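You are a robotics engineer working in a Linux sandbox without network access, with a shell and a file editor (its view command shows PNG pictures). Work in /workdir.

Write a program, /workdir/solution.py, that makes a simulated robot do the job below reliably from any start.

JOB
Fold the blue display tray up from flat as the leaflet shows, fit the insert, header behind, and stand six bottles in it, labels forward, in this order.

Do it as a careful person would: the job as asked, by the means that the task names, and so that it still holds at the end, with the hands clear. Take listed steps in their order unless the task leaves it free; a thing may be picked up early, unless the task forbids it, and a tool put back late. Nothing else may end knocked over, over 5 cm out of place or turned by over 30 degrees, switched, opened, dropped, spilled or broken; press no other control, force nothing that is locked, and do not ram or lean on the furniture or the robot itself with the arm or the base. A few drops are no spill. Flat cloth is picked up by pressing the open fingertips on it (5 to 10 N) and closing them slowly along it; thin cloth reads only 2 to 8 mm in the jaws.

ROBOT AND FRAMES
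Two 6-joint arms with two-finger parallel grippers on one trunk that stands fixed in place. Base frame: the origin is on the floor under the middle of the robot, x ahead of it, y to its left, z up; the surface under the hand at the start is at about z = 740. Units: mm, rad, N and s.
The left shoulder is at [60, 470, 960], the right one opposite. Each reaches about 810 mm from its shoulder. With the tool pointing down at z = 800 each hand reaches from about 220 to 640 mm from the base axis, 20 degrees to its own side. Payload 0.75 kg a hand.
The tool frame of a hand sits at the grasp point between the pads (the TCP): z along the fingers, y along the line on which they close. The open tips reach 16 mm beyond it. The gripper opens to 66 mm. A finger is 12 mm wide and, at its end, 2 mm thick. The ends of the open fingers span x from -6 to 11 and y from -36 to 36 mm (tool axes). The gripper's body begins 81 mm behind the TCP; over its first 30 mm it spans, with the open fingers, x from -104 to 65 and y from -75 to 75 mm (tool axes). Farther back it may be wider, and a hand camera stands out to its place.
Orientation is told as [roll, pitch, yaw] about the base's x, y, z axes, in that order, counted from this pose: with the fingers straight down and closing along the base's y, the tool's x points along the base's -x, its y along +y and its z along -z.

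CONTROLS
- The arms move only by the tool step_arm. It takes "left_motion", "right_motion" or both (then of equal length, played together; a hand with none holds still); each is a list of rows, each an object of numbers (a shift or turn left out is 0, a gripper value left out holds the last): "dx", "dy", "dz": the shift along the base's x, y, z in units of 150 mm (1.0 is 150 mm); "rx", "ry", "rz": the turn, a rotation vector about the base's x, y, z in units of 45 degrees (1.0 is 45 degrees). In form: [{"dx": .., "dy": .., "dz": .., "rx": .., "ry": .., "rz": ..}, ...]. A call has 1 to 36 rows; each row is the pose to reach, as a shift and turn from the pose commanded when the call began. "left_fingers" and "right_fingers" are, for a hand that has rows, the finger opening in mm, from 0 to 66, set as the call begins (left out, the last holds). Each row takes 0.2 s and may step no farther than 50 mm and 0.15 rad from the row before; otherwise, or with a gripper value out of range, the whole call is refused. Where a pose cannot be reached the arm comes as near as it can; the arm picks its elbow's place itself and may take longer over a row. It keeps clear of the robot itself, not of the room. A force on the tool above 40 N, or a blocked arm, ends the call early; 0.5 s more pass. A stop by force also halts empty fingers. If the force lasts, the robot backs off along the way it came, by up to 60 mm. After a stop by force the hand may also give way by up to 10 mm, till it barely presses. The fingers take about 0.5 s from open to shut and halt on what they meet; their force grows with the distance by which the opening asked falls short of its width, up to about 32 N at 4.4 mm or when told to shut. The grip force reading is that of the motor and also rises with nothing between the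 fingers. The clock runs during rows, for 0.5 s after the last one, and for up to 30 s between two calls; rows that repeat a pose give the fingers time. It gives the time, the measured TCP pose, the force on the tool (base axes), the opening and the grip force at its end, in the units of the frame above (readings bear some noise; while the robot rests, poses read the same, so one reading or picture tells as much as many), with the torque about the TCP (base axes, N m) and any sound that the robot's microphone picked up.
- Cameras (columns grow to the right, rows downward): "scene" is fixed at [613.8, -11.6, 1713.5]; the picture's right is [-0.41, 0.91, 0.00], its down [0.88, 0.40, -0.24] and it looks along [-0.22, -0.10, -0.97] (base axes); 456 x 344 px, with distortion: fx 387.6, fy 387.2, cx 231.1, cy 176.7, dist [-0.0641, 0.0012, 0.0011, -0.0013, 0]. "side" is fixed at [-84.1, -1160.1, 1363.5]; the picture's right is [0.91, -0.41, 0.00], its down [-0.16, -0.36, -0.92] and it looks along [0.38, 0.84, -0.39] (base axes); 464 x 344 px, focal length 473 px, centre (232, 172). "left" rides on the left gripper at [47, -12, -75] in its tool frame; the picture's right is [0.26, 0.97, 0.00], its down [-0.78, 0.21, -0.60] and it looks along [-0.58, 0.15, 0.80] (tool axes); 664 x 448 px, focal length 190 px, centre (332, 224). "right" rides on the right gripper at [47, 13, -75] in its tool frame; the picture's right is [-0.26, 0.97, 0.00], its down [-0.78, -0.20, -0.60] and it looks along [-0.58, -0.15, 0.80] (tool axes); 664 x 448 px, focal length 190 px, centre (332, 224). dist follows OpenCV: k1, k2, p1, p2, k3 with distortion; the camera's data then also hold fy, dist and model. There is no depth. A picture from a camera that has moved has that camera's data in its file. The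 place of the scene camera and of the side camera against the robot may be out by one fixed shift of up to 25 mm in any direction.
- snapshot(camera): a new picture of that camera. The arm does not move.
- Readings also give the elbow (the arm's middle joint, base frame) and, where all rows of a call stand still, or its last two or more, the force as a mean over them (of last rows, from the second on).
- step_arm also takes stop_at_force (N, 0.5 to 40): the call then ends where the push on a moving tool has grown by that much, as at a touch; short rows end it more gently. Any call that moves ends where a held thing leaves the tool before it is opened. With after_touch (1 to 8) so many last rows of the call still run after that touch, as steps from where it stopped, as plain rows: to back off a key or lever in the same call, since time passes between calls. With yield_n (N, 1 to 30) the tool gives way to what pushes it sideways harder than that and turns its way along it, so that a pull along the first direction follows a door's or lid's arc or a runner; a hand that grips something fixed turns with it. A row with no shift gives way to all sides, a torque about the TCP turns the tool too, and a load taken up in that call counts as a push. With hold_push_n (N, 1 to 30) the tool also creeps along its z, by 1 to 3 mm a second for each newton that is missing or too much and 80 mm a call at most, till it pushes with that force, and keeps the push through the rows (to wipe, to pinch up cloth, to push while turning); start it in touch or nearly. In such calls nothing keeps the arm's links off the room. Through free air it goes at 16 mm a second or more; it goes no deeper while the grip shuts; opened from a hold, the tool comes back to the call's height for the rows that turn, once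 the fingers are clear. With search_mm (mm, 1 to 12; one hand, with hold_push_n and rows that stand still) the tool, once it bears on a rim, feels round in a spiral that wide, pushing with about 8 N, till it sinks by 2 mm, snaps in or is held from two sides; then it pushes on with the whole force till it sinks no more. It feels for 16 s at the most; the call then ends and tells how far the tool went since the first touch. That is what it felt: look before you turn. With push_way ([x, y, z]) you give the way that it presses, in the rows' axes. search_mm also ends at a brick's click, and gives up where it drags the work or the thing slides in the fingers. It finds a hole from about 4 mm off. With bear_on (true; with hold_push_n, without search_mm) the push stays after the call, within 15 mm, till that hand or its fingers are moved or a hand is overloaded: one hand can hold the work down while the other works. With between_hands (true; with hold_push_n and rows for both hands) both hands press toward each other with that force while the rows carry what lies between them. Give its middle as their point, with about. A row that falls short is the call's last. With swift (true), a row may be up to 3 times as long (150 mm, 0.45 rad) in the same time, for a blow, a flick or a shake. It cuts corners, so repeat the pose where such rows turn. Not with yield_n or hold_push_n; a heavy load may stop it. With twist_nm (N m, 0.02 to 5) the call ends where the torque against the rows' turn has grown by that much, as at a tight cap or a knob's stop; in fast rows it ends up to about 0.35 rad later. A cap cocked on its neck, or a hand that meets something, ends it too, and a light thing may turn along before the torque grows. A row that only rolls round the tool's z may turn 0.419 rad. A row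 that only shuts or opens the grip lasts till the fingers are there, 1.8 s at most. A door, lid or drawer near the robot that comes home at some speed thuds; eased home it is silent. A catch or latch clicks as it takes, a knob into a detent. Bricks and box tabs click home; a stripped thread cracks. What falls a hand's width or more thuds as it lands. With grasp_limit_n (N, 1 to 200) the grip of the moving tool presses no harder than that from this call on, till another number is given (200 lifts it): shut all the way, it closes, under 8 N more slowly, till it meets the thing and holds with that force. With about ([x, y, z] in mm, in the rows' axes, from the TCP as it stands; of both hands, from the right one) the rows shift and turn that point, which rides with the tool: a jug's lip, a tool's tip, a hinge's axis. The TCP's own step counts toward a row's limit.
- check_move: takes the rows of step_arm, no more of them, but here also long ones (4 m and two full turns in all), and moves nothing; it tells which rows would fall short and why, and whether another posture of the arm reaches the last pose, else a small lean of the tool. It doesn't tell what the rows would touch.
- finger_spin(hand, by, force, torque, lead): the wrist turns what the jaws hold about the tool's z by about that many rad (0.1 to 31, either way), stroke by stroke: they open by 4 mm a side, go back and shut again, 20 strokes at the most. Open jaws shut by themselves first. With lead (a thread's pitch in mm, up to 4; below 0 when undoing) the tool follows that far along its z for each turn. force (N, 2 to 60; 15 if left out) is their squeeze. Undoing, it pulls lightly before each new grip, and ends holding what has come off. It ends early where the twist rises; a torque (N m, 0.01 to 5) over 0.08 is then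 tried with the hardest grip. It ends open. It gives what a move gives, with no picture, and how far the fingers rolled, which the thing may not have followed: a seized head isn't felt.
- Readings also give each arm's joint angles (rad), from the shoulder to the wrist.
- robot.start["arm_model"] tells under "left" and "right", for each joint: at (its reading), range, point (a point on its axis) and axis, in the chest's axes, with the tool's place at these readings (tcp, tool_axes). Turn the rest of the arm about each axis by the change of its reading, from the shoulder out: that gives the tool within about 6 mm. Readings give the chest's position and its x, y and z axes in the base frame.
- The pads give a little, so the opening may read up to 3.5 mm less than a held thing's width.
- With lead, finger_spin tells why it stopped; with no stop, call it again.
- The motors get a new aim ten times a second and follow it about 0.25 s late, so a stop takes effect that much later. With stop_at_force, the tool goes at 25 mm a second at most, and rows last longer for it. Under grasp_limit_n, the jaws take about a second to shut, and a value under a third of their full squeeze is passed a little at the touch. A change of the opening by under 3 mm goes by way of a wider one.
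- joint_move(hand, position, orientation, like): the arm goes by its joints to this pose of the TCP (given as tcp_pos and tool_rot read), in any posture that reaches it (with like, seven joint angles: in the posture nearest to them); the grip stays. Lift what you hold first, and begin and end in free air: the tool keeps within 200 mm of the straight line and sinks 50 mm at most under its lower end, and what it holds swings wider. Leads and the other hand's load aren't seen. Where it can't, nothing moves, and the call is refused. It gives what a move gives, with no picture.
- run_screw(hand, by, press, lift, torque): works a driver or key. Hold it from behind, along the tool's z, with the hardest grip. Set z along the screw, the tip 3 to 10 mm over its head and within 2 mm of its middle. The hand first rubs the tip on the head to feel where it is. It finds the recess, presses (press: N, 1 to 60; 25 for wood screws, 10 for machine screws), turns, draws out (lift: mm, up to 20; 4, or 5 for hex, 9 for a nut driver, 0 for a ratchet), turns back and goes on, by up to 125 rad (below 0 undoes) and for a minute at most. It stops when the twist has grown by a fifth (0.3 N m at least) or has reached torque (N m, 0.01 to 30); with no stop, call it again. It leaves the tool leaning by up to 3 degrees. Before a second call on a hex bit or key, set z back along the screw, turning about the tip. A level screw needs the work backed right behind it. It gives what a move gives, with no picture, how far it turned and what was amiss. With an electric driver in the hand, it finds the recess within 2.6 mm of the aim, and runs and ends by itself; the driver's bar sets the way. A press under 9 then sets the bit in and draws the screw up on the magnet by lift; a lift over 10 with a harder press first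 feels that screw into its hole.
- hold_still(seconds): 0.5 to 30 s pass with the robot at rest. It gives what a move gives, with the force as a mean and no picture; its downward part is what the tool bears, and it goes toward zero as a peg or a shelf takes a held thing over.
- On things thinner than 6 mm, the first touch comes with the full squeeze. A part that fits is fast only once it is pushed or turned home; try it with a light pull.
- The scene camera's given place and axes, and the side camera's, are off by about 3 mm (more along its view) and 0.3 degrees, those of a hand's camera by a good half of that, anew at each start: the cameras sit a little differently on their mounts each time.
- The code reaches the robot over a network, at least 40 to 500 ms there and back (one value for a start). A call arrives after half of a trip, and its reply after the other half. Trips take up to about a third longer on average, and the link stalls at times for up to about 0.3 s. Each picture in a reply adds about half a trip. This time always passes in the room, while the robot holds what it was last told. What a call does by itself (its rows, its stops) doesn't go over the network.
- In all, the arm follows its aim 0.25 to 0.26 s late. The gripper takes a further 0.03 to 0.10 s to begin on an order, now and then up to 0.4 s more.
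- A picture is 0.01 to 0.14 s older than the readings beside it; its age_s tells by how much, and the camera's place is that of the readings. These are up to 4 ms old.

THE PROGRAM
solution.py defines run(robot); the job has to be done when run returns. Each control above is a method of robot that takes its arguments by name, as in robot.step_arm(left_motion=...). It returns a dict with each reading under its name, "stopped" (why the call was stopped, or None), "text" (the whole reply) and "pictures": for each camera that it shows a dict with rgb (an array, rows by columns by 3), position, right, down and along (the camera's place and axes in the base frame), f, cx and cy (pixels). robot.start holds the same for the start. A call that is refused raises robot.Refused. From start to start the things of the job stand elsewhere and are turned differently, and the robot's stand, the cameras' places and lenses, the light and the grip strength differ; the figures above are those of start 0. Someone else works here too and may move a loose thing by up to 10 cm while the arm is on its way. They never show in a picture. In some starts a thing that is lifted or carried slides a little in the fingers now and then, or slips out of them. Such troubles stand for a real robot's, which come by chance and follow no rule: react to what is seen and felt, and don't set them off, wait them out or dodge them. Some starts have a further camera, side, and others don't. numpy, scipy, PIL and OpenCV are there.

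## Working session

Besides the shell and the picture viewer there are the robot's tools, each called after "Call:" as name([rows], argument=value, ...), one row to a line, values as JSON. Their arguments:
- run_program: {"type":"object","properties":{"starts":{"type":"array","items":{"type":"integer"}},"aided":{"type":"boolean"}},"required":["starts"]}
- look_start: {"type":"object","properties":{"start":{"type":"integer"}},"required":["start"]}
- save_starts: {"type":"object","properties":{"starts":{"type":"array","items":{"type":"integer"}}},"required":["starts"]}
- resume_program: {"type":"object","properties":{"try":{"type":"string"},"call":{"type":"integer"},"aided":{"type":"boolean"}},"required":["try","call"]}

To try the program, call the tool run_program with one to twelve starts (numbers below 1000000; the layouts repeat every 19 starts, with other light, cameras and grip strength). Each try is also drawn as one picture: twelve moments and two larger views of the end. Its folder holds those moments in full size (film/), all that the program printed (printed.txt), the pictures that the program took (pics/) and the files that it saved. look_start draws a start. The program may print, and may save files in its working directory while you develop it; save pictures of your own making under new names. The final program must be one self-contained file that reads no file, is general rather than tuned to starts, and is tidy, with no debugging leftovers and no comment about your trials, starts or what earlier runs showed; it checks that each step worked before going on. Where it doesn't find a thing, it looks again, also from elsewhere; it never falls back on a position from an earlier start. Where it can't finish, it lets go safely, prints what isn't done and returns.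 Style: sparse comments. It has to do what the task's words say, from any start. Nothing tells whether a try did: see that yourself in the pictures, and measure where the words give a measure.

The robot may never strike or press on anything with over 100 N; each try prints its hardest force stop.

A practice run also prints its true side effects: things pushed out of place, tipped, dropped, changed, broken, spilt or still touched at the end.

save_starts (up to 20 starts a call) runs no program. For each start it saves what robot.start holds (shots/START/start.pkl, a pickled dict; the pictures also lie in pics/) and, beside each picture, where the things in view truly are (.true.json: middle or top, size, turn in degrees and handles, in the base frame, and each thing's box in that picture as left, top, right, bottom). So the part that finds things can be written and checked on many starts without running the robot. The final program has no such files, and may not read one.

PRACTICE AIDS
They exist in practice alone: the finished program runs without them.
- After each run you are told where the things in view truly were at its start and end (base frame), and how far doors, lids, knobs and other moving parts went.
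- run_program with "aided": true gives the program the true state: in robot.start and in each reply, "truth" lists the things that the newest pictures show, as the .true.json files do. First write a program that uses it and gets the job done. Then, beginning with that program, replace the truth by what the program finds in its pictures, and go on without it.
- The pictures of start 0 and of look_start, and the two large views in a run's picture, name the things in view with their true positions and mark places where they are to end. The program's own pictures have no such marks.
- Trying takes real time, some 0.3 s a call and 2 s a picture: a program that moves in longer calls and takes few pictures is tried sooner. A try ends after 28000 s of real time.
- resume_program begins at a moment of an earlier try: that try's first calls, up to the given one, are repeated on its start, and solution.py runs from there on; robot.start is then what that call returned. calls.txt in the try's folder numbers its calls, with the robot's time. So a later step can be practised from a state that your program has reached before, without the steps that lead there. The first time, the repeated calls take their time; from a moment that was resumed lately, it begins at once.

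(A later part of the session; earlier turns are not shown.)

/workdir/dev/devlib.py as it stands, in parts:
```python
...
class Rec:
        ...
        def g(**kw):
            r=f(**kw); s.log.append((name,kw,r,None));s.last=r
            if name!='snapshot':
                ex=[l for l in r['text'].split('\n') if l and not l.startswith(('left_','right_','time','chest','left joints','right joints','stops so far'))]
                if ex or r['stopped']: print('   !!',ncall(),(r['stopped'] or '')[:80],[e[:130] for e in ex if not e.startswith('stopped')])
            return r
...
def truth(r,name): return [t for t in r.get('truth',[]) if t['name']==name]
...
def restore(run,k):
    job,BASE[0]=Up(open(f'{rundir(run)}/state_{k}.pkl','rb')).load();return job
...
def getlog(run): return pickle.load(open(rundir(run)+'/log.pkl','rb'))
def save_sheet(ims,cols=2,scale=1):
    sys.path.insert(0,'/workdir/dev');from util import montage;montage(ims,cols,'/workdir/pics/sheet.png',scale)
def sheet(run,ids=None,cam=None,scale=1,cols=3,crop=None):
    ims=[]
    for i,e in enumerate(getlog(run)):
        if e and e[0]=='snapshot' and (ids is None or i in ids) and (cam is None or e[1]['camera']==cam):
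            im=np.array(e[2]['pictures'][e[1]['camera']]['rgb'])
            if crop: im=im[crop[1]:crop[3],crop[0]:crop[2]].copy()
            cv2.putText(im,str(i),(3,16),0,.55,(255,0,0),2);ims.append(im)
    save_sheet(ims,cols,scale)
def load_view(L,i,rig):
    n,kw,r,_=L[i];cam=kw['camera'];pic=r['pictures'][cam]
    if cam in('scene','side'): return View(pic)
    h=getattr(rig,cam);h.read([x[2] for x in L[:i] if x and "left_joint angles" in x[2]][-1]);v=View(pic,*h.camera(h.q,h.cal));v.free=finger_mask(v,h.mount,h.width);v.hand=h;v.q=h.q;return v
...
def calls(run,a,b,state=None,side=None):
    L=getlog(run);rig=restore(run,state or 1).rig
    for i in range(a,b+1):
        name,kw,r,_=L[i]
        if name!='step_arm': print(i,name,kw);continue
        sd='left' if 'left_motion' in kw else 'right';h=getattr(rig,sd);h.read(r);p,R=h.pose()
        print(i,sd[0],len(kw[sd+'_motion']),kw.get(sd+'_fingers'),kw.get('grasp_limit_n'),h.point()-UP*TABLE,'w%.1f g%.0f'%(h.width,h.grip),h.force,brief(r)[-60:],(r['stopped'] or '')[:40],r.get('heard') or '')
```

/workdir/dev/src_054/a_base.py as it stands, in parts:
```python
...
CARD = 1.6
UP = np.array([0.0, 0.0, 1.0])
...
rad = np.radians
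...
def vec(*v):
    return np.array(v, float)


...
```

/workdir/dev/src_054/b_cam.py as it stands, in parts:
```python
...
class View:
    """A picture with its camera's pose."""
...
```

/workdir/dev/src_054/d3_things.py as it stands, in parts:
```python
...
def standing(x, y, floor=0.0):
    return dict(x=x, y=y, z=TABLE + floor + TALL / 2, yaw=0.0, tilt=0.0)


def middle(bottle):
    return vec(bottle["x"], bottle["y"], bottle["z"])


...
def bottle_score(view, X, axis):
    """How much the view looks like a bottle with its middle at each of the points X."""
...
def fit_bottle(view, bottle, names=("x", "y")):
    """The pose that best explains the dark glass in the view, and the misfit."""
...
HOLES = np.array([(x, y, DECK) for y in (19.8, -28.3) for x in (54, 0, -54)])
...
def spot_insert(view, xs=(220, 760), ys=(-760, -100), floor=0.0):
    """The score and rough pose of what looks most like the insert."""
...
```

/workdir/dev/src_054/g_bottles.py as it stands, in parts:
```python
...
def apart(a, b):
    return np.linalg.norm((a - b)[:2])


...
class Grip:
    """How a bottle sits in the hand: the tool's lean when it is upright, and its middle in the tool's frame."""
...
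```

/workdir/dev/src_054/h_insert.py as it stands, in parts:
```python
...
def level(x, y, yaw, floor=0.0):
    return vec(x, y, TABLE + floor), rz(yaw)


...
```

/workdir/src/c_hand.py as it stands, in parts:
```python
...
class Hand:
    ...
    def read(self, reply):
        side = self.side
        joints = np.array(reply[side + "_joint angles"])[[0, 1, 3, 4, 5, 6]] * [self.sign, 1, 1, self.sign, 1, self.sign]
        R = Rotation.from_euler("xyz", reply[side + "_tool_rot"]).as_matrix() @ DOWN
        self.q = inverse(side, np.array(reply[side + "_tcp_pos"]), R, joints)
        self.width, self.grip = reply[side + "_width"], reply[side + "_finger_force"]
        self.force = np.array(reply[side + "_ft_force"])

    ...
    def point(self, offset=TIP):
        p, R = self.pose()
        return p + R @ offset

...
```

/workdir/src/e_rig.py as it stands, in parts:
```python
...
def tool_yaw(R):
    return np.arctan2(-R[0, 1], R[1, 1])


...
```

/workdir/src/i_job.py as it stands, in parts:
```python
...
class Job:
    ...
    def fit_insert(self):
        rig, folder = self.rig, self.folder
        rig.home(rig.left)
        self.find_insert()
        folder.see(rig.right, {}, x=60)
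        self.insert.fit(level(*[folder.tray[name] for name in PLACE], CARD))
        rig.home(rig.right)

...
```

```bash
cd /workdir && grep -E "insert" runs/055_start116/out.txt | head -8; sed -n '/## step 9/,$p' runs/055_start118/out.txt | cut -c1-150 | head -24; sed -n '/^5[123][0-9] /p' runs/055_start126/out.txt | cut -c1-150;  python3 - <<'E'
exec(open('/workdir/dev/devlib.py').read())
calls('055_start117',169,174,4);calls('055_start118',230,235,4)
sheet('055_start116',[119,121,123,125,127,129],scale=.6)
E
```

```text
121 insert 2.9 0.3 -150.6 [ 746.8 -341.6  740. ]
123 insert 2.6 0.6 67.8 [ 774.9 -285.7  740. ]
125 insert 2.2 0.0 40.0 [ 761. -375.  740.]
127 insert 1.1 0.8 97.9 [ 654.6 -406.2  740. ]
129 insert 2.2 0.7 158.7 [ 691.3 -387.4  740. ]
131 insert 3.7 0.0 100.0 [ 788. -330.  740.]
moving the insert aside: the insert was not found
   FAIL at 131 [('clear_insert', 1955), ('find_insert', 1952), ('find', 1799)]
## step 9 call 414 cpu 31
419 insert 6.1 6.0 -89.8 [ 401.6 -511.7  740. ]
421 see 356.1 41.8 -89.3 b=87.4 f=88.0 lbe=85.3 lfe=80.9 li=90.0 lo=90.0 lt=90.0 rbe=85.2 rfe=81.8 ri=90.0 ro=90.0 rt=90.0 0.0048 | rwt=89 riw=92 row=
423 over insert [ 1.1 -0.3 -0. ] 4.34375
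427 header 1.8
430 insert grip 1.96875 [0.8 0.7 0.9] [-0.  -0.1  0.3]
the insert: the insert is not in the hand
   FAIL at 430 [('fit_insert', 2002), ('fit', 1878), ('check_grip', 1843)]
431 insert grip 2.0 [0.8 0.7 0.9] [-0.  -0.1  0.3]
433 insert down 3.2620437537491824
442 insert 5.9 6.0 -89.3 [ 403.3 -511.5  740. ]
444 see 355.7 41.7 -89.3 b=87.4 f=88.0 lbe=85.3 lfe=80.9 li=90.0 lo=90.0 lt=90.0 rbe=85.2 rfe=81.8 ri=90.0 ro=90.0 rt=90.0 0.0047 | rwt=89 riw=92 row=
446 over insert [ 0.9 -0.  -0. ] 4.3125
450 header 2.0
453 insert grip 1.90625 [-3.2  1.2 -2.6] [-0.5 -0.1  0.3]
the insert: the insert is not in the hand
   FAIL at 453 [('fit_insert', 2002), ('fit', 1878), ('check_grip', 1843)]
454 insert grip 1.90625 [-3.2  1.1 -2.6] [-0.4 -0.1  0.3]
461 insert 2.1 0.0 96.0 [ 734. -249.  740.]
463 insert 2.2 0.0 -104.0 [896. -42. 740.]
465 insert 2.7 0.5 -83.0 [739.2 -99.8 740. ]
467 insert 1.8 0.5 6.8 [ 887.2 -357.   740. ]
469 insert 2.2 0.0 92.0 [ 734. -126.  740.]
471 insert 3.9 0.8 -152.5 [999.4 -82.4 740. ]
510 stands [ 0.  0. -0.] 0.04
512 hover [1.5 1.4 0. ]
514 hover [ 0.1 -0.1  0. ]
518 picked 27.2 24.4
521 tilt 0.052 0.050 0.009
521 grip 0.052 0.000 [1.7 0.5 3.8] [1.7 0.5 3.8]
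521 hole 2 [-0.2  0.1 -0. ] 1.6 -2
524 entered 7.8 [ 6.6 -2. ]
526 tilt 0.075 0.074 0.004
526 grip 0.075 0.000 [ 0.4 -0.2 -1.5] [ 0.4 -0.2 -1.5]
526 hole 2 [-0.2  0.  -0. ] 1.6 None
529 entered 8.7 [ 7.8 -1.1]
531 tilt 0.114 0.102 0.037
531 grip 0.114 0.000 [ 1.2  0.1 -3.9] [ 1.2  0.1 -3.9]
531 hole 2 [ 0.2 -0.1 -0. ] 1.7 None
534 entered 11.8 [ 7.5 -0.9]
538 tilt 0.165 0.051 0.339
538 grip 0.051 0.339 [9.9 0.6 2.5] [25.   0.6 -3.4]
169 l 1 None None [462.2 -16.1   4.2] w66.0 g0 [1.4 1.3 5.7]  @382,-93,741 -89 t0  
170 l 1 None None [462.3 -16.1   4.1] w66.0 g0 [ 2.7 -2.4 10.3]  @382,-93,741 -89 t0  
171 l 5 55.55 9 [460.3 -16.3   4. ] w56.7 g2 [ 1.6 -0.2  1.8]  @382,-93,741 -89 t0  
172 l 2 52.55 None [460.7 -15.9   3.7] w54.8 g2 [ 0.4  0.8 19.2]  @382,-93,741 -89 t0  
173 l 2 None None [460.6 -15.6   5.8] w56.3 g0 [ 6.  -5.7  8.4]  @382,-93,741 -89 t0  
174 r 5 52.55 10 [ 462.1 -154.4    4.4] w58.1 g1 [-0.4 -0.8  2.6]  @382,-93,741 -89 t0 stopped in row 1 (left hand): the force  
230 l 3 None None [337.4 -22.   15.9] w65.6 g0 [-2.8  3.7  1.1]  @412,-88,741 -89 t0  
231 l 2 None None [338.2 -23.9   5.5] w65.6 g0 [-3.   3.3  1.6]  @412,-88,741 -89 t0  
232 l 1 None None [337.4 -24.7   4.2] w65.6 g0 [2.1 0.7 8.2]  @412,-88,741 -89 t0  
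233 l 1 None None [337.3 -24.7   4.2] w65.6 g0 [ 0.4 -0.5 11.9]  @412,-88,741 -89 t0  
234 l 5 55.55 9 [332.7 -25.2   3.5] w56.8 g3 [-6.1  8.7 11.3]  @412,-88,741 -89 t0  
235 l 2 52.55 None [332.4 -25.4   3.5] w57.6 g0 [-1.4  1.7  4.3]  @413,-88,741 -89 t0 stopped in row 2 (left hand): the force  
```

View /workdir/pics/sheet.png

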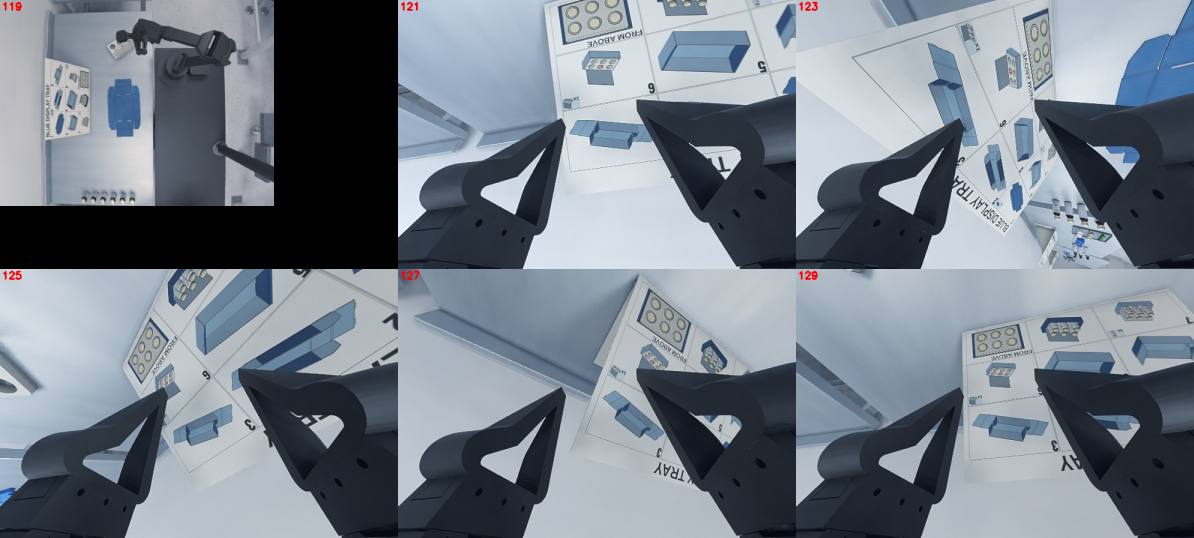

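```bash
cd /workdir && cat > /tmp/a.py <<'E'
exec(open('/workdir/dev/devlib.py').read())
for d in sorted(glob.glob('runs/05[45]_*')):
  L=getlog(d[5:]);out=[]
  try: restore(d[5:],2);k0=BASE[0]
  except: continue
  i=next(i for i in range(k0,len(L)) if L[i][0]=='snapshot' and L[i][1]['camera']=='scene')
  t=truth(L[0][2],'white display insert')[0]['centre']
  for j in (0,i):
    sc,pose=spot_insert(View(L[j][2]['pictures']['scene']));out.append('%.1f err %3.0f'%(sc,apart(pose[0],vec(*t))))
  print(d[-3:],t[:2],out,np.array(L[0][2]['pictures']['scene']['position']))
E
python3 /tmp/a.py; python3 - <<'E'
exec(open('/workdir/dev/devlib.py').read())
L=getlog('055_start118');job=restore('055_start118',9)
ims=[np.array(L[430][2]['pictures']['right']['rgb'])]
L=getlog('055_start126')
ims+=[np.array(L[i][2]['pictures']['left']['rgb']) for i in (521,531)]
save_sheet(ims,3,.8)
calls('055_start126',518,534,10)
E
grep -h "insert grip" runs/05[45]*/out.txt | awk '{printf "%.1f ",$4}'
```

```text
100 [364.0, -347.0] ['5.4 err  16', '4.9 err   8'] [ 430.6  -39.9 1757.6]
101 [357.0, -467.0] ['5.1 err   2', '5.4 err   2'] [ 466.  -138.3 1782.1]
102 [363.0, -361.0] ['6.5 err  18', '7.3 err  21'] [  26.3  -41.1 2069.6]
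103 [450.0, -433.0] ['6.4 err   9', '6.2 err   9'] [ 482.5 -163.  1760.3]
104 [409.0, -452.0] ['4.9 err  10', '5.0 err   8'] [ 454.4 -161.1 1763.6]
105 [441.0, -447.0] ['6.4 err  13', '6.7 err  13'] [ 481.4  272.7 2067.5]
106 [485.0, -386.0] ['3.6 err   1', '4.1 err   4'] [ 631.2  -86.3 1742.2]
107 [427.0, -621.0] ['4.0 err   8', '3.9 err   8'] [ 621.3 -349.8 1787. ]
108 [397.0, -450.0] ['3.2 err 398', '5.3 err  15'] [  59.7  -91.  1703.2]
109 [540.0, -396.0] ['6.1 err  16', '6.1 err  16'] [ 282.6  -14.2 1789.2]
110 [442.0, -568.0] ['6.8 err  12', '6.6 err  12'] [  59.3  -22.9 2102.5]
111 [519.0, -393.0] ['5.4 err  16', '5.3 err  16'] [ 177.3   80.8 1729.7]
112 [406.0, -449.0] ['5.0 err   9', '5.1 err   9'] [ 244.3 -198.  1725.9]
113 [674.0, -340.0] ['5.9 err   8', '5.8 err   8'] [ 227.   -51.5 1732.6]
114 [513.0, -486.0] ['4.6 err   6', '4.4 err   6'] [ 111.3  105.5 2058.6]
115 [419.0, -531.0] ['7.7 err   8', '7.8 err   8'] [ 191.1 -341.6 1801.9]
116 [387.0, -652.0] ['4.6 err   8', '3.2 err 392'] [ 260.6 -227.1 1795.8]
117 [516.0, -433.0] ['4.3 err   6', '4.5 err   6'] [ 187.5  109.4 1746.7]
118 [396.0, -412.0] ['4.7 err   8', '4.6 err   8'] [ 438.1 -358.9 1752.7]
120 [357.0, -467.0] ['3.6 err 435', '6.2 err   7'] [  80.5  -17.2 1747.7]
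122 [450.0, -433.0] ['7.3 err  12', '7.0 err  12'] [ 234.5  -63.5 1754.9]
123 [409.0, -452.0] ['5.6 err  10', '5.4 err  10'] [ 593.4 -299.7 1718.1]
124 [441.0, -447.0] ['5.1 err   7', '5.5 err   7'] [ 516.8  -94.3 1772.7]
126 [427.0, -621.0] ['6.5 err  23', '6.1 err  23'] [  49.6   34.7 2087.7]
518 l 4 0.0 None [560.  323.8  81.7] w27.2 g24 [ 5.1 -2.7 -0.2] 0 low=89 liw=90 lfe=90 bw=86 fw=89 rbe=90 @349,39,741 -90 t0  
519 l 12 None None [369.4 194.3  90.4] w27.2 g24 [ 3.4 -2.8 -3.4] 0 low=89 liw=90 lfe=90 bw=86 fw=89 rwt=89 @349,39,741 -90 t0  
520 l 8 None None [371.9 135.9 139.1] w27.2 g24 [-1.8  4.7 -0.9] 0 liw=90 low=89 lfe=90 bw=86 fw=89 rwt=89 @349,39,741 -90 t0  
521 snapshot {'camera': 'left'}
522 l 4 None None [371.8  95.  120.1] w27.2 g24 [-0.6  1.3  0.7] 0 liw=90 low=89 bw=86 lfe=90 fw=89 rwt=89 @349,39,741 -90 t0  
523 l 2 None None [371.3  93.7 110.5] w27.2 g24 [ 0.3 -1.1  0.9] 0 liw=90 low=89 bw=86 lfe=90 fw=89 rwt=89 @349,39,741 -90 t0  
524 l 4 None None [378.   93.5 102. ] w27.2 g24 [0.5 0.1 8.3] 0 liw=90 low=89 bw=86 lfe=90 fw=89 rwt=89 @349,39,741 -90 t0  
525 l 5 None None [373.1 134.4 142.2] w27.2 g23 [ 2.8 -4.4 -2.4] 0 liw=90 low=89 lfe=90 bw=86 fw=89 rwt=89 @349,39,741 -90 t0  
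526 snapshot {'camera': 'left'}
527 l 4 None None [376.1  94.6 120.4] w27.2 g25 [ 0.  -0.4  0.7] 0 liw=90 low=89 bw=86 lfe=90 fw=89 rwt=89 @349,39,741 -90 t0  
528 l 2 None None [375.4  95.7 108.1] w27.2 g24 [ 0.7 -0.3  0.6] 0 liw=90 low=89 bw=86 lfe=90 fw=89 rwt=89 @349,39,741 -90 t0  
529 l 4 None None [379.3  94.4 101.6] w27.3 g24 [ 0.8  1.5 10.6] 0 liw=90 low=89 bw=86 lfe=90 fw=89 rwt=89 @349,39,741 -90 t0  
530 l 5 None None [371.9 134.6 141.7] w27.3 g24 [ 3.1 -4.1 -2.5] 0 liw=90 low=89 lfe=90 bw=86 fw=89 rwt=89 @349,39,741 -90 t0  
531 snapshot {'camera': 'left'}
532 l 4 None None [372.2  92.6 113.8] w27.3 g24 [ 0.3  0.3 -0.8] 0 liw=90 low=89 bw=86 lfe=90 fw=89 rwt=89 @349,39,741 -90 t0  
533 l 2 None None [372.8  96.4 105.4] w27.3 g24 [ 0.6 -0.8  0.5] 0 liw=90 low=89 bw=86 lfe=90 fw=89 rwt=89 @349,39,741 -90 t0  
534 l 4 None None [380.3  94.9 101.1] w27.5 g24 [ 0.9  1.9 12.5] 0 liw=90 low=89 bw=86 lfe=90 fw=89 rwt=89 @349,39,741 -90 t0  
3.6 2.9 3.1 5.2 2.9 3.5 3.3 2.1 3.6 3.5 3.0 3.8 3.5 3.0 3.5 2.9 3.7 3.0 2.3 3.1 3.6 3.0 3.1 2.0 2.0 1.9 1.9 3.6 3.1 3.5 2.7 3.4 2.8 3.6 3.0 3.0 
```

View /workdir/pics/sheet.png

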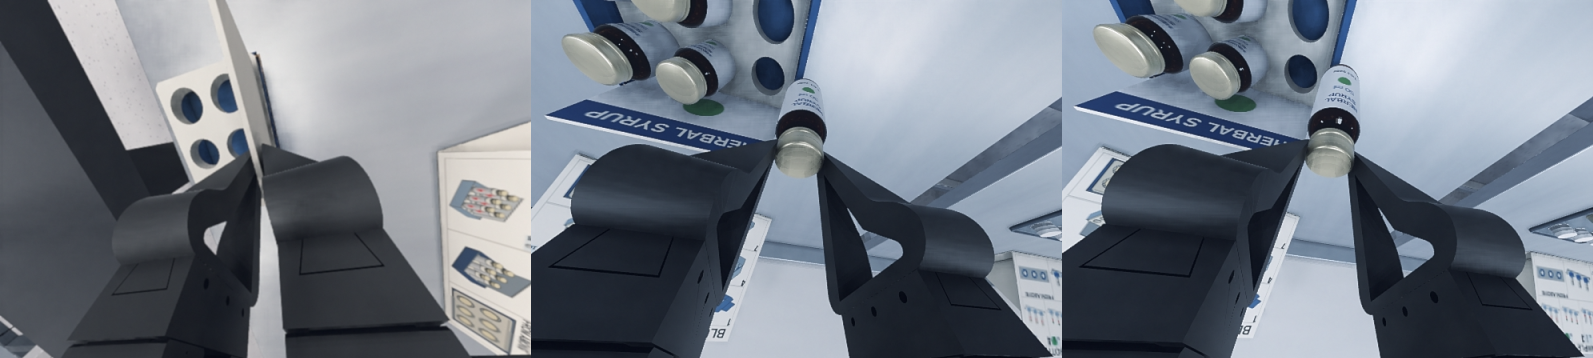

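```bash
cd /workdir && cat > /tmp/a.py <<'E'
exec(open('/workdir/dev/devlib.py').read())
L=getlog('055_start126');job=restore('055_start126',10);h=job.rig.left
print(truth(L[521][2],'syrup bottle')[0]);print(truth(L[521][2],'white display insert'))
for i in list(range(504,508))+list(range(520,535)):
    r=L[i][2]
    if L[i][0]=='snapshot':continue
    h.read(r);tip=h.point()
    bs=truth(r,'syrup bottle');b=min(bs,key=lambda b:apart(vec(*b['centre']),tip))
    ins=truth(r,'white display insert')
    print(i,tip,b['centre'],b.get('yaw'),b.get('tilt'),ins and (ins[0]['centre'],ins[0]['yaw']),h.force,np.round(h.q,3).tolist())
print([b['centre'] for b in bs])
E
python3 /tmp/a.py | cut -c1-400; grep -h "entered" runs/05[45]*/out.txt | grep -v insert | tr -d '[]' | awk '{printf "%.0f/%.0f,%.0f ",$3,$4,$5}'
```

```text
{'name': 'syrup bottle', 'centre': [618.0, 324.0, 788.0], 'size': [35.0, 35.0, 96.0], 'yaw': 4.0, 'tilt': 0, 'foot_top_z': [740.0, 836.0]}
[{'name': 'white display insert', 'centre': [351.0, 40.0, 804.0], 'size': [166.0, 111.0, 125.0], 'yaw': -90.0, 'tilt': 0, 'foot_top_z': [742.0, 867.0]}]
504 [323.   39.9 854.6] [322.0, 40.0, 824.0] -89.0 0 ([351.0, 40.0, 804.0], -90.0) [ 0.8 -0.4 -0.3] [-1.105, 0.556, 1.414, 0.229, 1.076, -1.158]
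505 [322.6  40.3 845.5] [321.0, 40.0, 815.0] -89.0 0 ([351.0, 40.0, 804.0], -90.0) [ 1.1 -0.2 -0.1] [-1.105, 0.567, 1.428, 0.232, 1.051, -1.161]
506 [323.5  40.5 830.6] [322.0, 40.0, 800.0] -89.0 0 ([351.0, 40.0, 804.0], -90.0) [-0.2 -0.8  0.2] [-1.103, 0.589, 1.443, 0.236, 1.013, -1.164]
507 [323.7  40.3 820.5] [323.0, 40.0, 790.0] -89.0 0 ([351.0, 40.0, 804.0], -90.0) [-0.5  0.   3.6] [-1.104, 0.606, 1.451, 0.241, 0.989, -1.172]
520 [371.9 135.9 879.1] [368.0, 136.0, 845.0] -90.0 1 ([351.0, 40.0, 804.0], -90.0) [-1.8  4.7 -0.9] [-0.898, 0.359, 1.655, 0.205, 0.999, -0.939]
522 [371.8  95.  860.1] [368.0, 95.0, 826.0] -88.0 1 ([351.0, 40.0, 804.0], -90.0) [-0.6  1.3  0.7] [-0.959, 0.484, 1.519, 0.223, 1.022, -1.031]
523 [371.3  93.7 850.5] [367.0, 93.0, 817.0] -88.0 1 ([351.0, 40.0, 804.0], -90.0) [ 0.3 -1.1  0.9] [-0.96, 0.502, 1.524, 0.222, 1.002, -1.034]
524 [378.   93.5 842. ] [371.0, 93.0, 809.0] -89.0 5 ([351.0, 40.0, 804.0], -90.0) [0.5 0.1 8.3] [-0.95, 0.517, 1.53, 0.229, 0.963, -1.034]
525 [373.1 134.4 882.2] [366.0, 134.0, 849.0] -89.0 6 ([351.0, 40.0, 804.0], -90.0) [ 2.8 -4.4 -2.4] [-0.901, 0.364, 1.635, 0.21, 1.021, -0.973]
527 [376.1  94.6 860.4] [369.0, 94.0, 827.0] -89.0 5 ([351.0, 40.0, 804.0], -90.0) [ 0.  -0.4  0.7] [-0.949, 0.491, 1.506, 0.215, 1.023, -1.014]
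528 [375.4  95.7 848.1] [368.0, 95.0, 815.0] -89.0 5 ([351.0, 40.0, 804.0], -90.0) [ 0.7 -0.3  0.6] [-0.949, 0.506, 1.525, 0.218, 0.992, -1.024]
529 [379.3  94.4 841.6] [370.0, 95.0, 808.0] -90.0 8 ([351.0, 40.0, 804.0], -90.0) [ 0.8  1.5 10.6] [-0.949, 0.517, 1.533, 0.237, 0.958, -1.039]
530 [371.9 134.6 881.7] [363.0, 135.0, 849.0] -89.0 9 ([351.0, 40.0, 804.0], -90.0) [ 3.1 -4.1 -2.5] [-0.904, 0.36, 1.645, 0.214, 1.012, -0.978]
532 [372.2  92.6 853.8] [363.0, 93.0, 821.0] -90.0 9 ([351.0, 40.0, 804.0], -90.0) [ 0.3  0.3 -0.8] [-0.959, 0.499, 1.517, 0.219, 1.007, -1.028]
533 [372.8  96.4 845.4] [363.0, 97.0, 812.0] -90.0 9 ([351.0, 40.0, 804.0], -90.0) [ 0.6 -0.8  0.5] [-0.956, 0.504, 1.54, 0.229, 0.981, -1.036]
534 [380.3  94.9 841.1] [368.0, 95.0, 809.0] -91.0 13 ([351.0, 40.0, 804.0], -90.0) [ 0.9  1.9 12.5] [-0.949, 0.512, 1.545, 0.245, 0.941, -1.044]
[[618.0, 324.0, 788.0], [323.0, -14.0, 790.0], [370.0, -13.0, 790.0], [323.0, 40.0, 790.0], [368.0, 95.0, 809.0], [370.0, 42.0, 790.0]]
5/2,-1 1/0,1 1/1,0 1/0,0 2/-1,0 1/-0,-0 0/1,0 -0/-1,1 2/0,-2 -1/0,0 -0/0,-1 -2/1,2 2/1,-0 2/1,-2 8/6,0 12/12,-1 8/3,0 8/6,-1 11/6,-1 11/3,-0 -0/-0,0 1/-1,-1 1/0,0 3/0,-0 -0/1,-1 1/0,1 -2/-0,0 -0/0,-0 -0/0,1 1/-0,-1 -0/0,-1 0/0,-1 -0/-0,1 -0/1,-1 0/-0,-0 0/0,-0 -1/-0,1 -1/-1,1 1/1,1 -0/0,0 2/-0,-1 -0/0,-0 -0/0,1 -1/0,0 0/1,1 0/-0,-0 -0/0,1 -0/-0,-1 -1/1,-0 0/0,0 6/2,-1 1/0,-1 -1/-0,0 -0/1,0 0/-0,0 -0/-0,0 1/-1,0 -1/1,2 -0/0,1 1/1,0 -0/-0,-1 0/1,-1 -3/-1,2 0/-1,-0 -0/1,0 -2/-1,-1 -0/-0,-0 0/-0,-0 -1/-1,1 0/1,0 -0/-0,-0 0/0,0 -0/0,0 5/1,-2 -0/1,-0 1/0,1 -0/0,0 9/6,-2 7/7,-1 1/1,0 -1/-0,-1 0/0,0 -0/0,0 -1/0,1 -1/0,1 -0/0,1 -1/-0,0 -0/-0,-0 0/0,0 1/0,-0 8/7,-2 9/8,-1 12/8,-1 -0/-0,1 1/1,0 
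```

```bash
cd /workdir && cat > /tmp/a.py <<'E'
exec(open('/workdir/dev/devlib.py').read())
import re
np.set_printoptions(precision=1)
for run in ('055_start126','055_start113','055_start117'):
  L=getlog(run);job=restore(run,10);h=job.rig.left
  ids=[int(l.split()[0]) for l in open(f'runs/{run}/out.txt') if re.match(r'\d+ hole',l)][:7]
  hs=[int(l.split()[2]) for l in open(f'runs/{run}/out.txt') if re.match(r'\d+ hole',l)][:7]
  for i,k in zip(ids,hs):
    v=load_view(L,i,job.rig);r=L[i-1][2];tip=h.point()
    b=min(truth(r,'syrup bottle'),key=lambda b:apart(vec(*b['centre']),tip));ins=truth(r,'white display insert')[0]
    p,R=h.pose();g=Grip(0.2);yaw=tool_yaw(R)
    st=dict(zip('xyz',p+R@g.offset),yaw=yaw,tilt=0.)
    fb,m=fit_bottle(v,st,('x','y','z'))
    fb2,m2=fit_bottle(v,dict(fb,yaw=yaw+np.pi/2),('x','y','z','tilt'))
    pose=level(*ins['centre'][:2],rad(ins['yaw']),CARD);emp=[0,3,1,4,2,5];emp=emp[emp.index(k):]
    s,rims=fit_insert(v,pose,(6,6,.01,1e-4,1e-4,.02),holes=emp)
    hole=lambda P:(P[0]+P[1]@HOLES[k])[:2]
    print(run[-3:],i,k,'bottle err',middle(fb)-b['centre'],'%.3f'%m,'side',middle(fb2)-b['centre'],'%.3f %.1f'%(m2,np.degrees(fb2['tilt'])),'tilt',b['tilt'],'hole err',hole(s)-hole(pose),'%.1f'%rims,'model',(p+R@g.offset-b['centre'])[:2])
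E
python3 /tmp/a.py
```

```text
126 439 0 bottle err [ 0.4  0.6 -1.2] 0.069 side [ 0.4  0.6 -1.2] 0.068 0.0 tilt 1 hole err [0.  0.9] 5.2 model [-0.1  0.4]
126 459 3 bottle err [ 1.4 -0.1 -1.4] 0.059 side [ 1.4 -0.1 -1.4] 0.056 0.0 tilt 1 hole err [0.5 0.6] 3.5 model [ 0.9 -0.4]
126 483 1 bottle err [ 1.6  0.8 -2.8] 0.047 side [ 1.8  0.8 -2.9] 0.047 0.1 tilt 0 hole err [-0.5  1. ] 3.2 model [1.5 0.3]
126 503 4 bottle err [ 1.3  0.7 -1.4] 0.068 side [ 1.   0.7 -0.9] 0.067 -0.1 tilt 0 hole err [-0.4  0.6] 1.8 model [0.  0.5]
126 521 2 bottle err [ 1.3  0.4 -2.6] 0.053 side [ 0.9 -0.2 -1.4] 0.048 1.0 tilt 1 hole err [-1.2  1.1] 1.6 model [ 2.  -0.1]
126 526 2 bottle err [ 3.3  0.8 -1.4] 0.074 side [2.8 0.4 0.1] 0.068 0.4 tilt 6 hole err [-1.3  1.1] 1.6 model [5.2 0.4]
126 531 2 bottle err [ 4.6  0.2 -1.6] 0.132 side [ 3.4 -0.1  1.1] 0.118 -0.3 tilt 9 hole err [-1.2  1.1] 1.7 model [ 7.1 -0.5]
113 417 0 bottle err [-3.7 -2.3 -3.8] 0.047 side [-3.8 -2.5 -3.5] 0.046 0.4 tilt 1 hole err [-5.7 -1.9] 5.2 model [-3.7 -2.7]
113 439 3 bottle err [-4.9 -1.8 -0.6] 0.064 side [-4.4 -2.2 -1.9] 0.065 1.1 tilt 0 hole err [-5.6 -2.1] 3.6 model [-5.2 -1.8]
113 459 1 bottle err [-4.3 -2.3 -0.8] 0.057 side [-4.3 -2.3 -0.8] 0.057 0.0 tilt 1 hole err [-5.6 -2.5] 3.2 model [-4.1 -2.5]
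113 478 4 bottle err [-4.1 -2.1 -0.8] 0.064 side [-4.1 -2.  -1. ] 0.063 0.1 tilt 0 hole err [-5.8 -2.6] 1.7 model [-4.4 -2.2]
113 528 2 bottle err [-3.2 -2.6 -2.1] 0.066 side [-3.  -3.5 -2.5] 0.064 1.9 tilt 1 hole err [-4.5 -2.4] 1.7 model [-3.8 -2.8]
113 546 5 bottle err [-3.2 -1.9 -2.3] 0.074 side [-3.3 -3.4 -2. ] 0.066 3.2 tilt 1 hole err [-4.6 -2.1] 1.0 model [-2.8 -2.2]
117 475 0 bottle err [ 1.6  3.5 -1.4] 0.040 side [ 1.9  3.6 -2.1] 0.040 -0.0 tilt 1 hole err [0.2 3.9] 5.2 model [0.2 3.3]
117 500 3 bottle err [ 1.9  3.2 -2.7] 0.037 side [ 2.1  3.1 -3.3] 0.036 0.4 tilt 0 hole err [0.3 3.8] 3.5 model [1.2 2.9]
117 520 1 bottle err [ 1.6  4.2 -1.6] 0.045 side [ 1.7  4.3 -1.7] 0.045 -0.2 tilt 0 hole err [0.  3.9] 3.3 model [0.  4.2]
117 544 4 bottle err [ 1.2  3.1 -3. ] 0.042 side [ 1.2  3.2 -3.1] 0.042 -0.2 tilt 1 hole err [0.3 3.2] 1.1 model [-0.1  2.7]
117 576 4 bottle err [ 1.6  3.1 -2.5] 0.038 side [ 1.6  3.1 -2.5] 0.037 0.0 tilt 0 hole err [0.2 3.5] 1.6 model [0.4 2.9]
117 594 2 bottle err [ 1.5  4.3 -2.4] 0.044 side [ 1.7  4.2 -2.9] 0.045 0.3 tilt 0 hole err [-0.2  3.6] 1.7 model [0.3 4.1]
117 612 5 bottle err [ 1.5  3.8 -2.7] 0.038 side [ 1.5  3.8 -2.7] 0.039 0.0 tilt 0 hole err [-0.1  4.6] 1.0 model [1.  3.7]
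```

```bash
cd /workdir && cat > /tmp/a.py <<'E'
exec(open('/workdir/dev/devlib.py').read())
import re
np.set_printoptions(precision=1);ims=[]
for n in (112,114,115,117,120,122,124,126):
  run=f'055_start{n}'
  L=getlog(run);job=restore(run,10);k0=BASE[0]
  rows=[l.split() for l in open(f'runs/{run}/out.txt') if re.match(r'\d+ insert [\d.]+ ',l) and int(l.split()[0])>k0+5][:3]
  for w in rows:
    i=int(w[0]);v=load_view(L,i,job.rig);r=L[i-1][2];ins=truth(r,'white display insert')
    if not ins: continue
    ins=ins[0];pose=level(*ins['centre'][:2],rad(ins['yaw']),CARD);out=[]
    for k in [0,3,1,4,2,5]:
        p=pose[0]+pose[1]@HOLES[k];b,m=fit_bottle(v,standing(*p[:2],CARD));there=any(apart(vec(*t['centre']),p)<8 for t in truth(r,'syrup bottle'))
        out.append('%s%.2f/%.0f/%.1f'%('+' if there else '-',m,apart(middle(b),p),bottle_score(v,middle(b),UP)))
    print(n,i,w[2:5],ins['centre'][:2],ins['yaw'],*out)
    if n in(114,115): ims.append(v.rgb)
save_sheet(ims,3,.7)
E
python3 /tmp/a.py
```

```text
112 700 ['4.2', '1.0', '-93.1'] [364.0, 48.0] -94.0 +0.09/3/0.8 +0.05/2/0.5 +0.05/2/0.6 +0.07/2/0.1 +0.05/2/0.6 -0.48/0/0.0
114 509 ['5.7', '0.0', '104.0'] [453.0, 117.0] -75.0 +0.03/5/0.9 +0.05/4/0.9 +0.07/4/0.8 +0.06/4/0.9 +0.04/4/0.9 -0.63/0/0.0
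114 511 ['5.3', '1.0', '-80.2'] [453.0, 117.0] -75.0 +0.04/4/0.9 +0.05/4/0.9 +0.13/4/0.8 +0.06/4/0.7 +0.05/4/0.9 -0.56/1/0.0
114 513 ['4.7', '0.0', '104.0'] [453.0, 117.0] -75.0 +0.04/5/0.9 +0.04/5/0.7 +0.06/4/0.8 +0.04/5/0.7 +0.05/5/0.8 -0.52/1/0.0
115 572 ['3.6', '0.0', '72.0'] [519.0, 218.0] -111.0 +0.06/7/0.8 +0.06/8/0.9 +0.16/7/0.7 +0.13/7/0.7 +0.23/6/0.9 -0.90/2/0.0
115 574 ['2.8', '0.0', '68.0'] [519.0, 218.0] -111.0 +0.12/7/0.8 +0.08/8/0.8 +0.30/7/0.6 +0.20/6/0.6 +0.33/7/0.4 -0.67/6/0.0
115 576 ['3.8', '0.0', '-112.0'] [519.0, 218.0] -111.0 +0.06/8/0.9 +0.04/8/0.8 +0.16/7/0.8 +0.05/8/0.9 +0.11/7/0.1 -0.00/8/0.0
117 559 ['6.1', '2.6', '-94.8'] [363.0, 42.0] -95.0 +0.05/3/0.9 +0.03/3/0.7 +0.06/3/0.8 -0.37/9/0.0 -0.53/4/0.0 -0.38/0/0.0
120 616 ['4.9', '1.0', '-92.2'] [361.0, 40.0] -95.0 +0.05/2/0.9 +0.03/2/0.8 +0.03/3/0.8 +0.03/2/0.5 +0.05/3/0.8 -0.47/2/0.0
122 587 ['5.8', '1.0', '-73.7'] [455.0, 129.0] -73.0 +0.02/5/0.8 +0.05/5/1.0 +0.08/5/0.8 +0.03/5/1.0 +0.04/5/0.9 -0.59/0/0.0
122 589 ['3.8', '1.0', '-72.8'] [455.0, 129.0] -73.0 +0.10/6/0.7 +0.03/5/0.6 +0.18/6/0.5 +0.02/5/0.2 +0.09/6/0.6 -0.43/11/0.0
124 543 ['5.1', '1.0', '-91.2'] [387.0, 70.0] -94.0 +0.06/7/0.9 +0.08/6/0.8 +0.07/6/0.7 +0.04/6/0.3 +0.04/7/0.8 -0.56/1/0.0
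126 550 ['5.4', '2.0', '-89.5'] [351.0, 40.0] -90.0 +0.03/1/0.8 +0.03/1/0.9 +0.03/2/0.9 +0.03/1/0.7 -0.51/1/0.0 -0.49/5/0.0
126 602 ['5.4', '1.0', '-97.4'] [376.0, 66.0] -96.0 +0.03/1/0.9 +0.04/1/0.8 +0.06/1/0.7 +0.05/0/0.3 +0.04/1/1.0 -0.60/0/0.0
```

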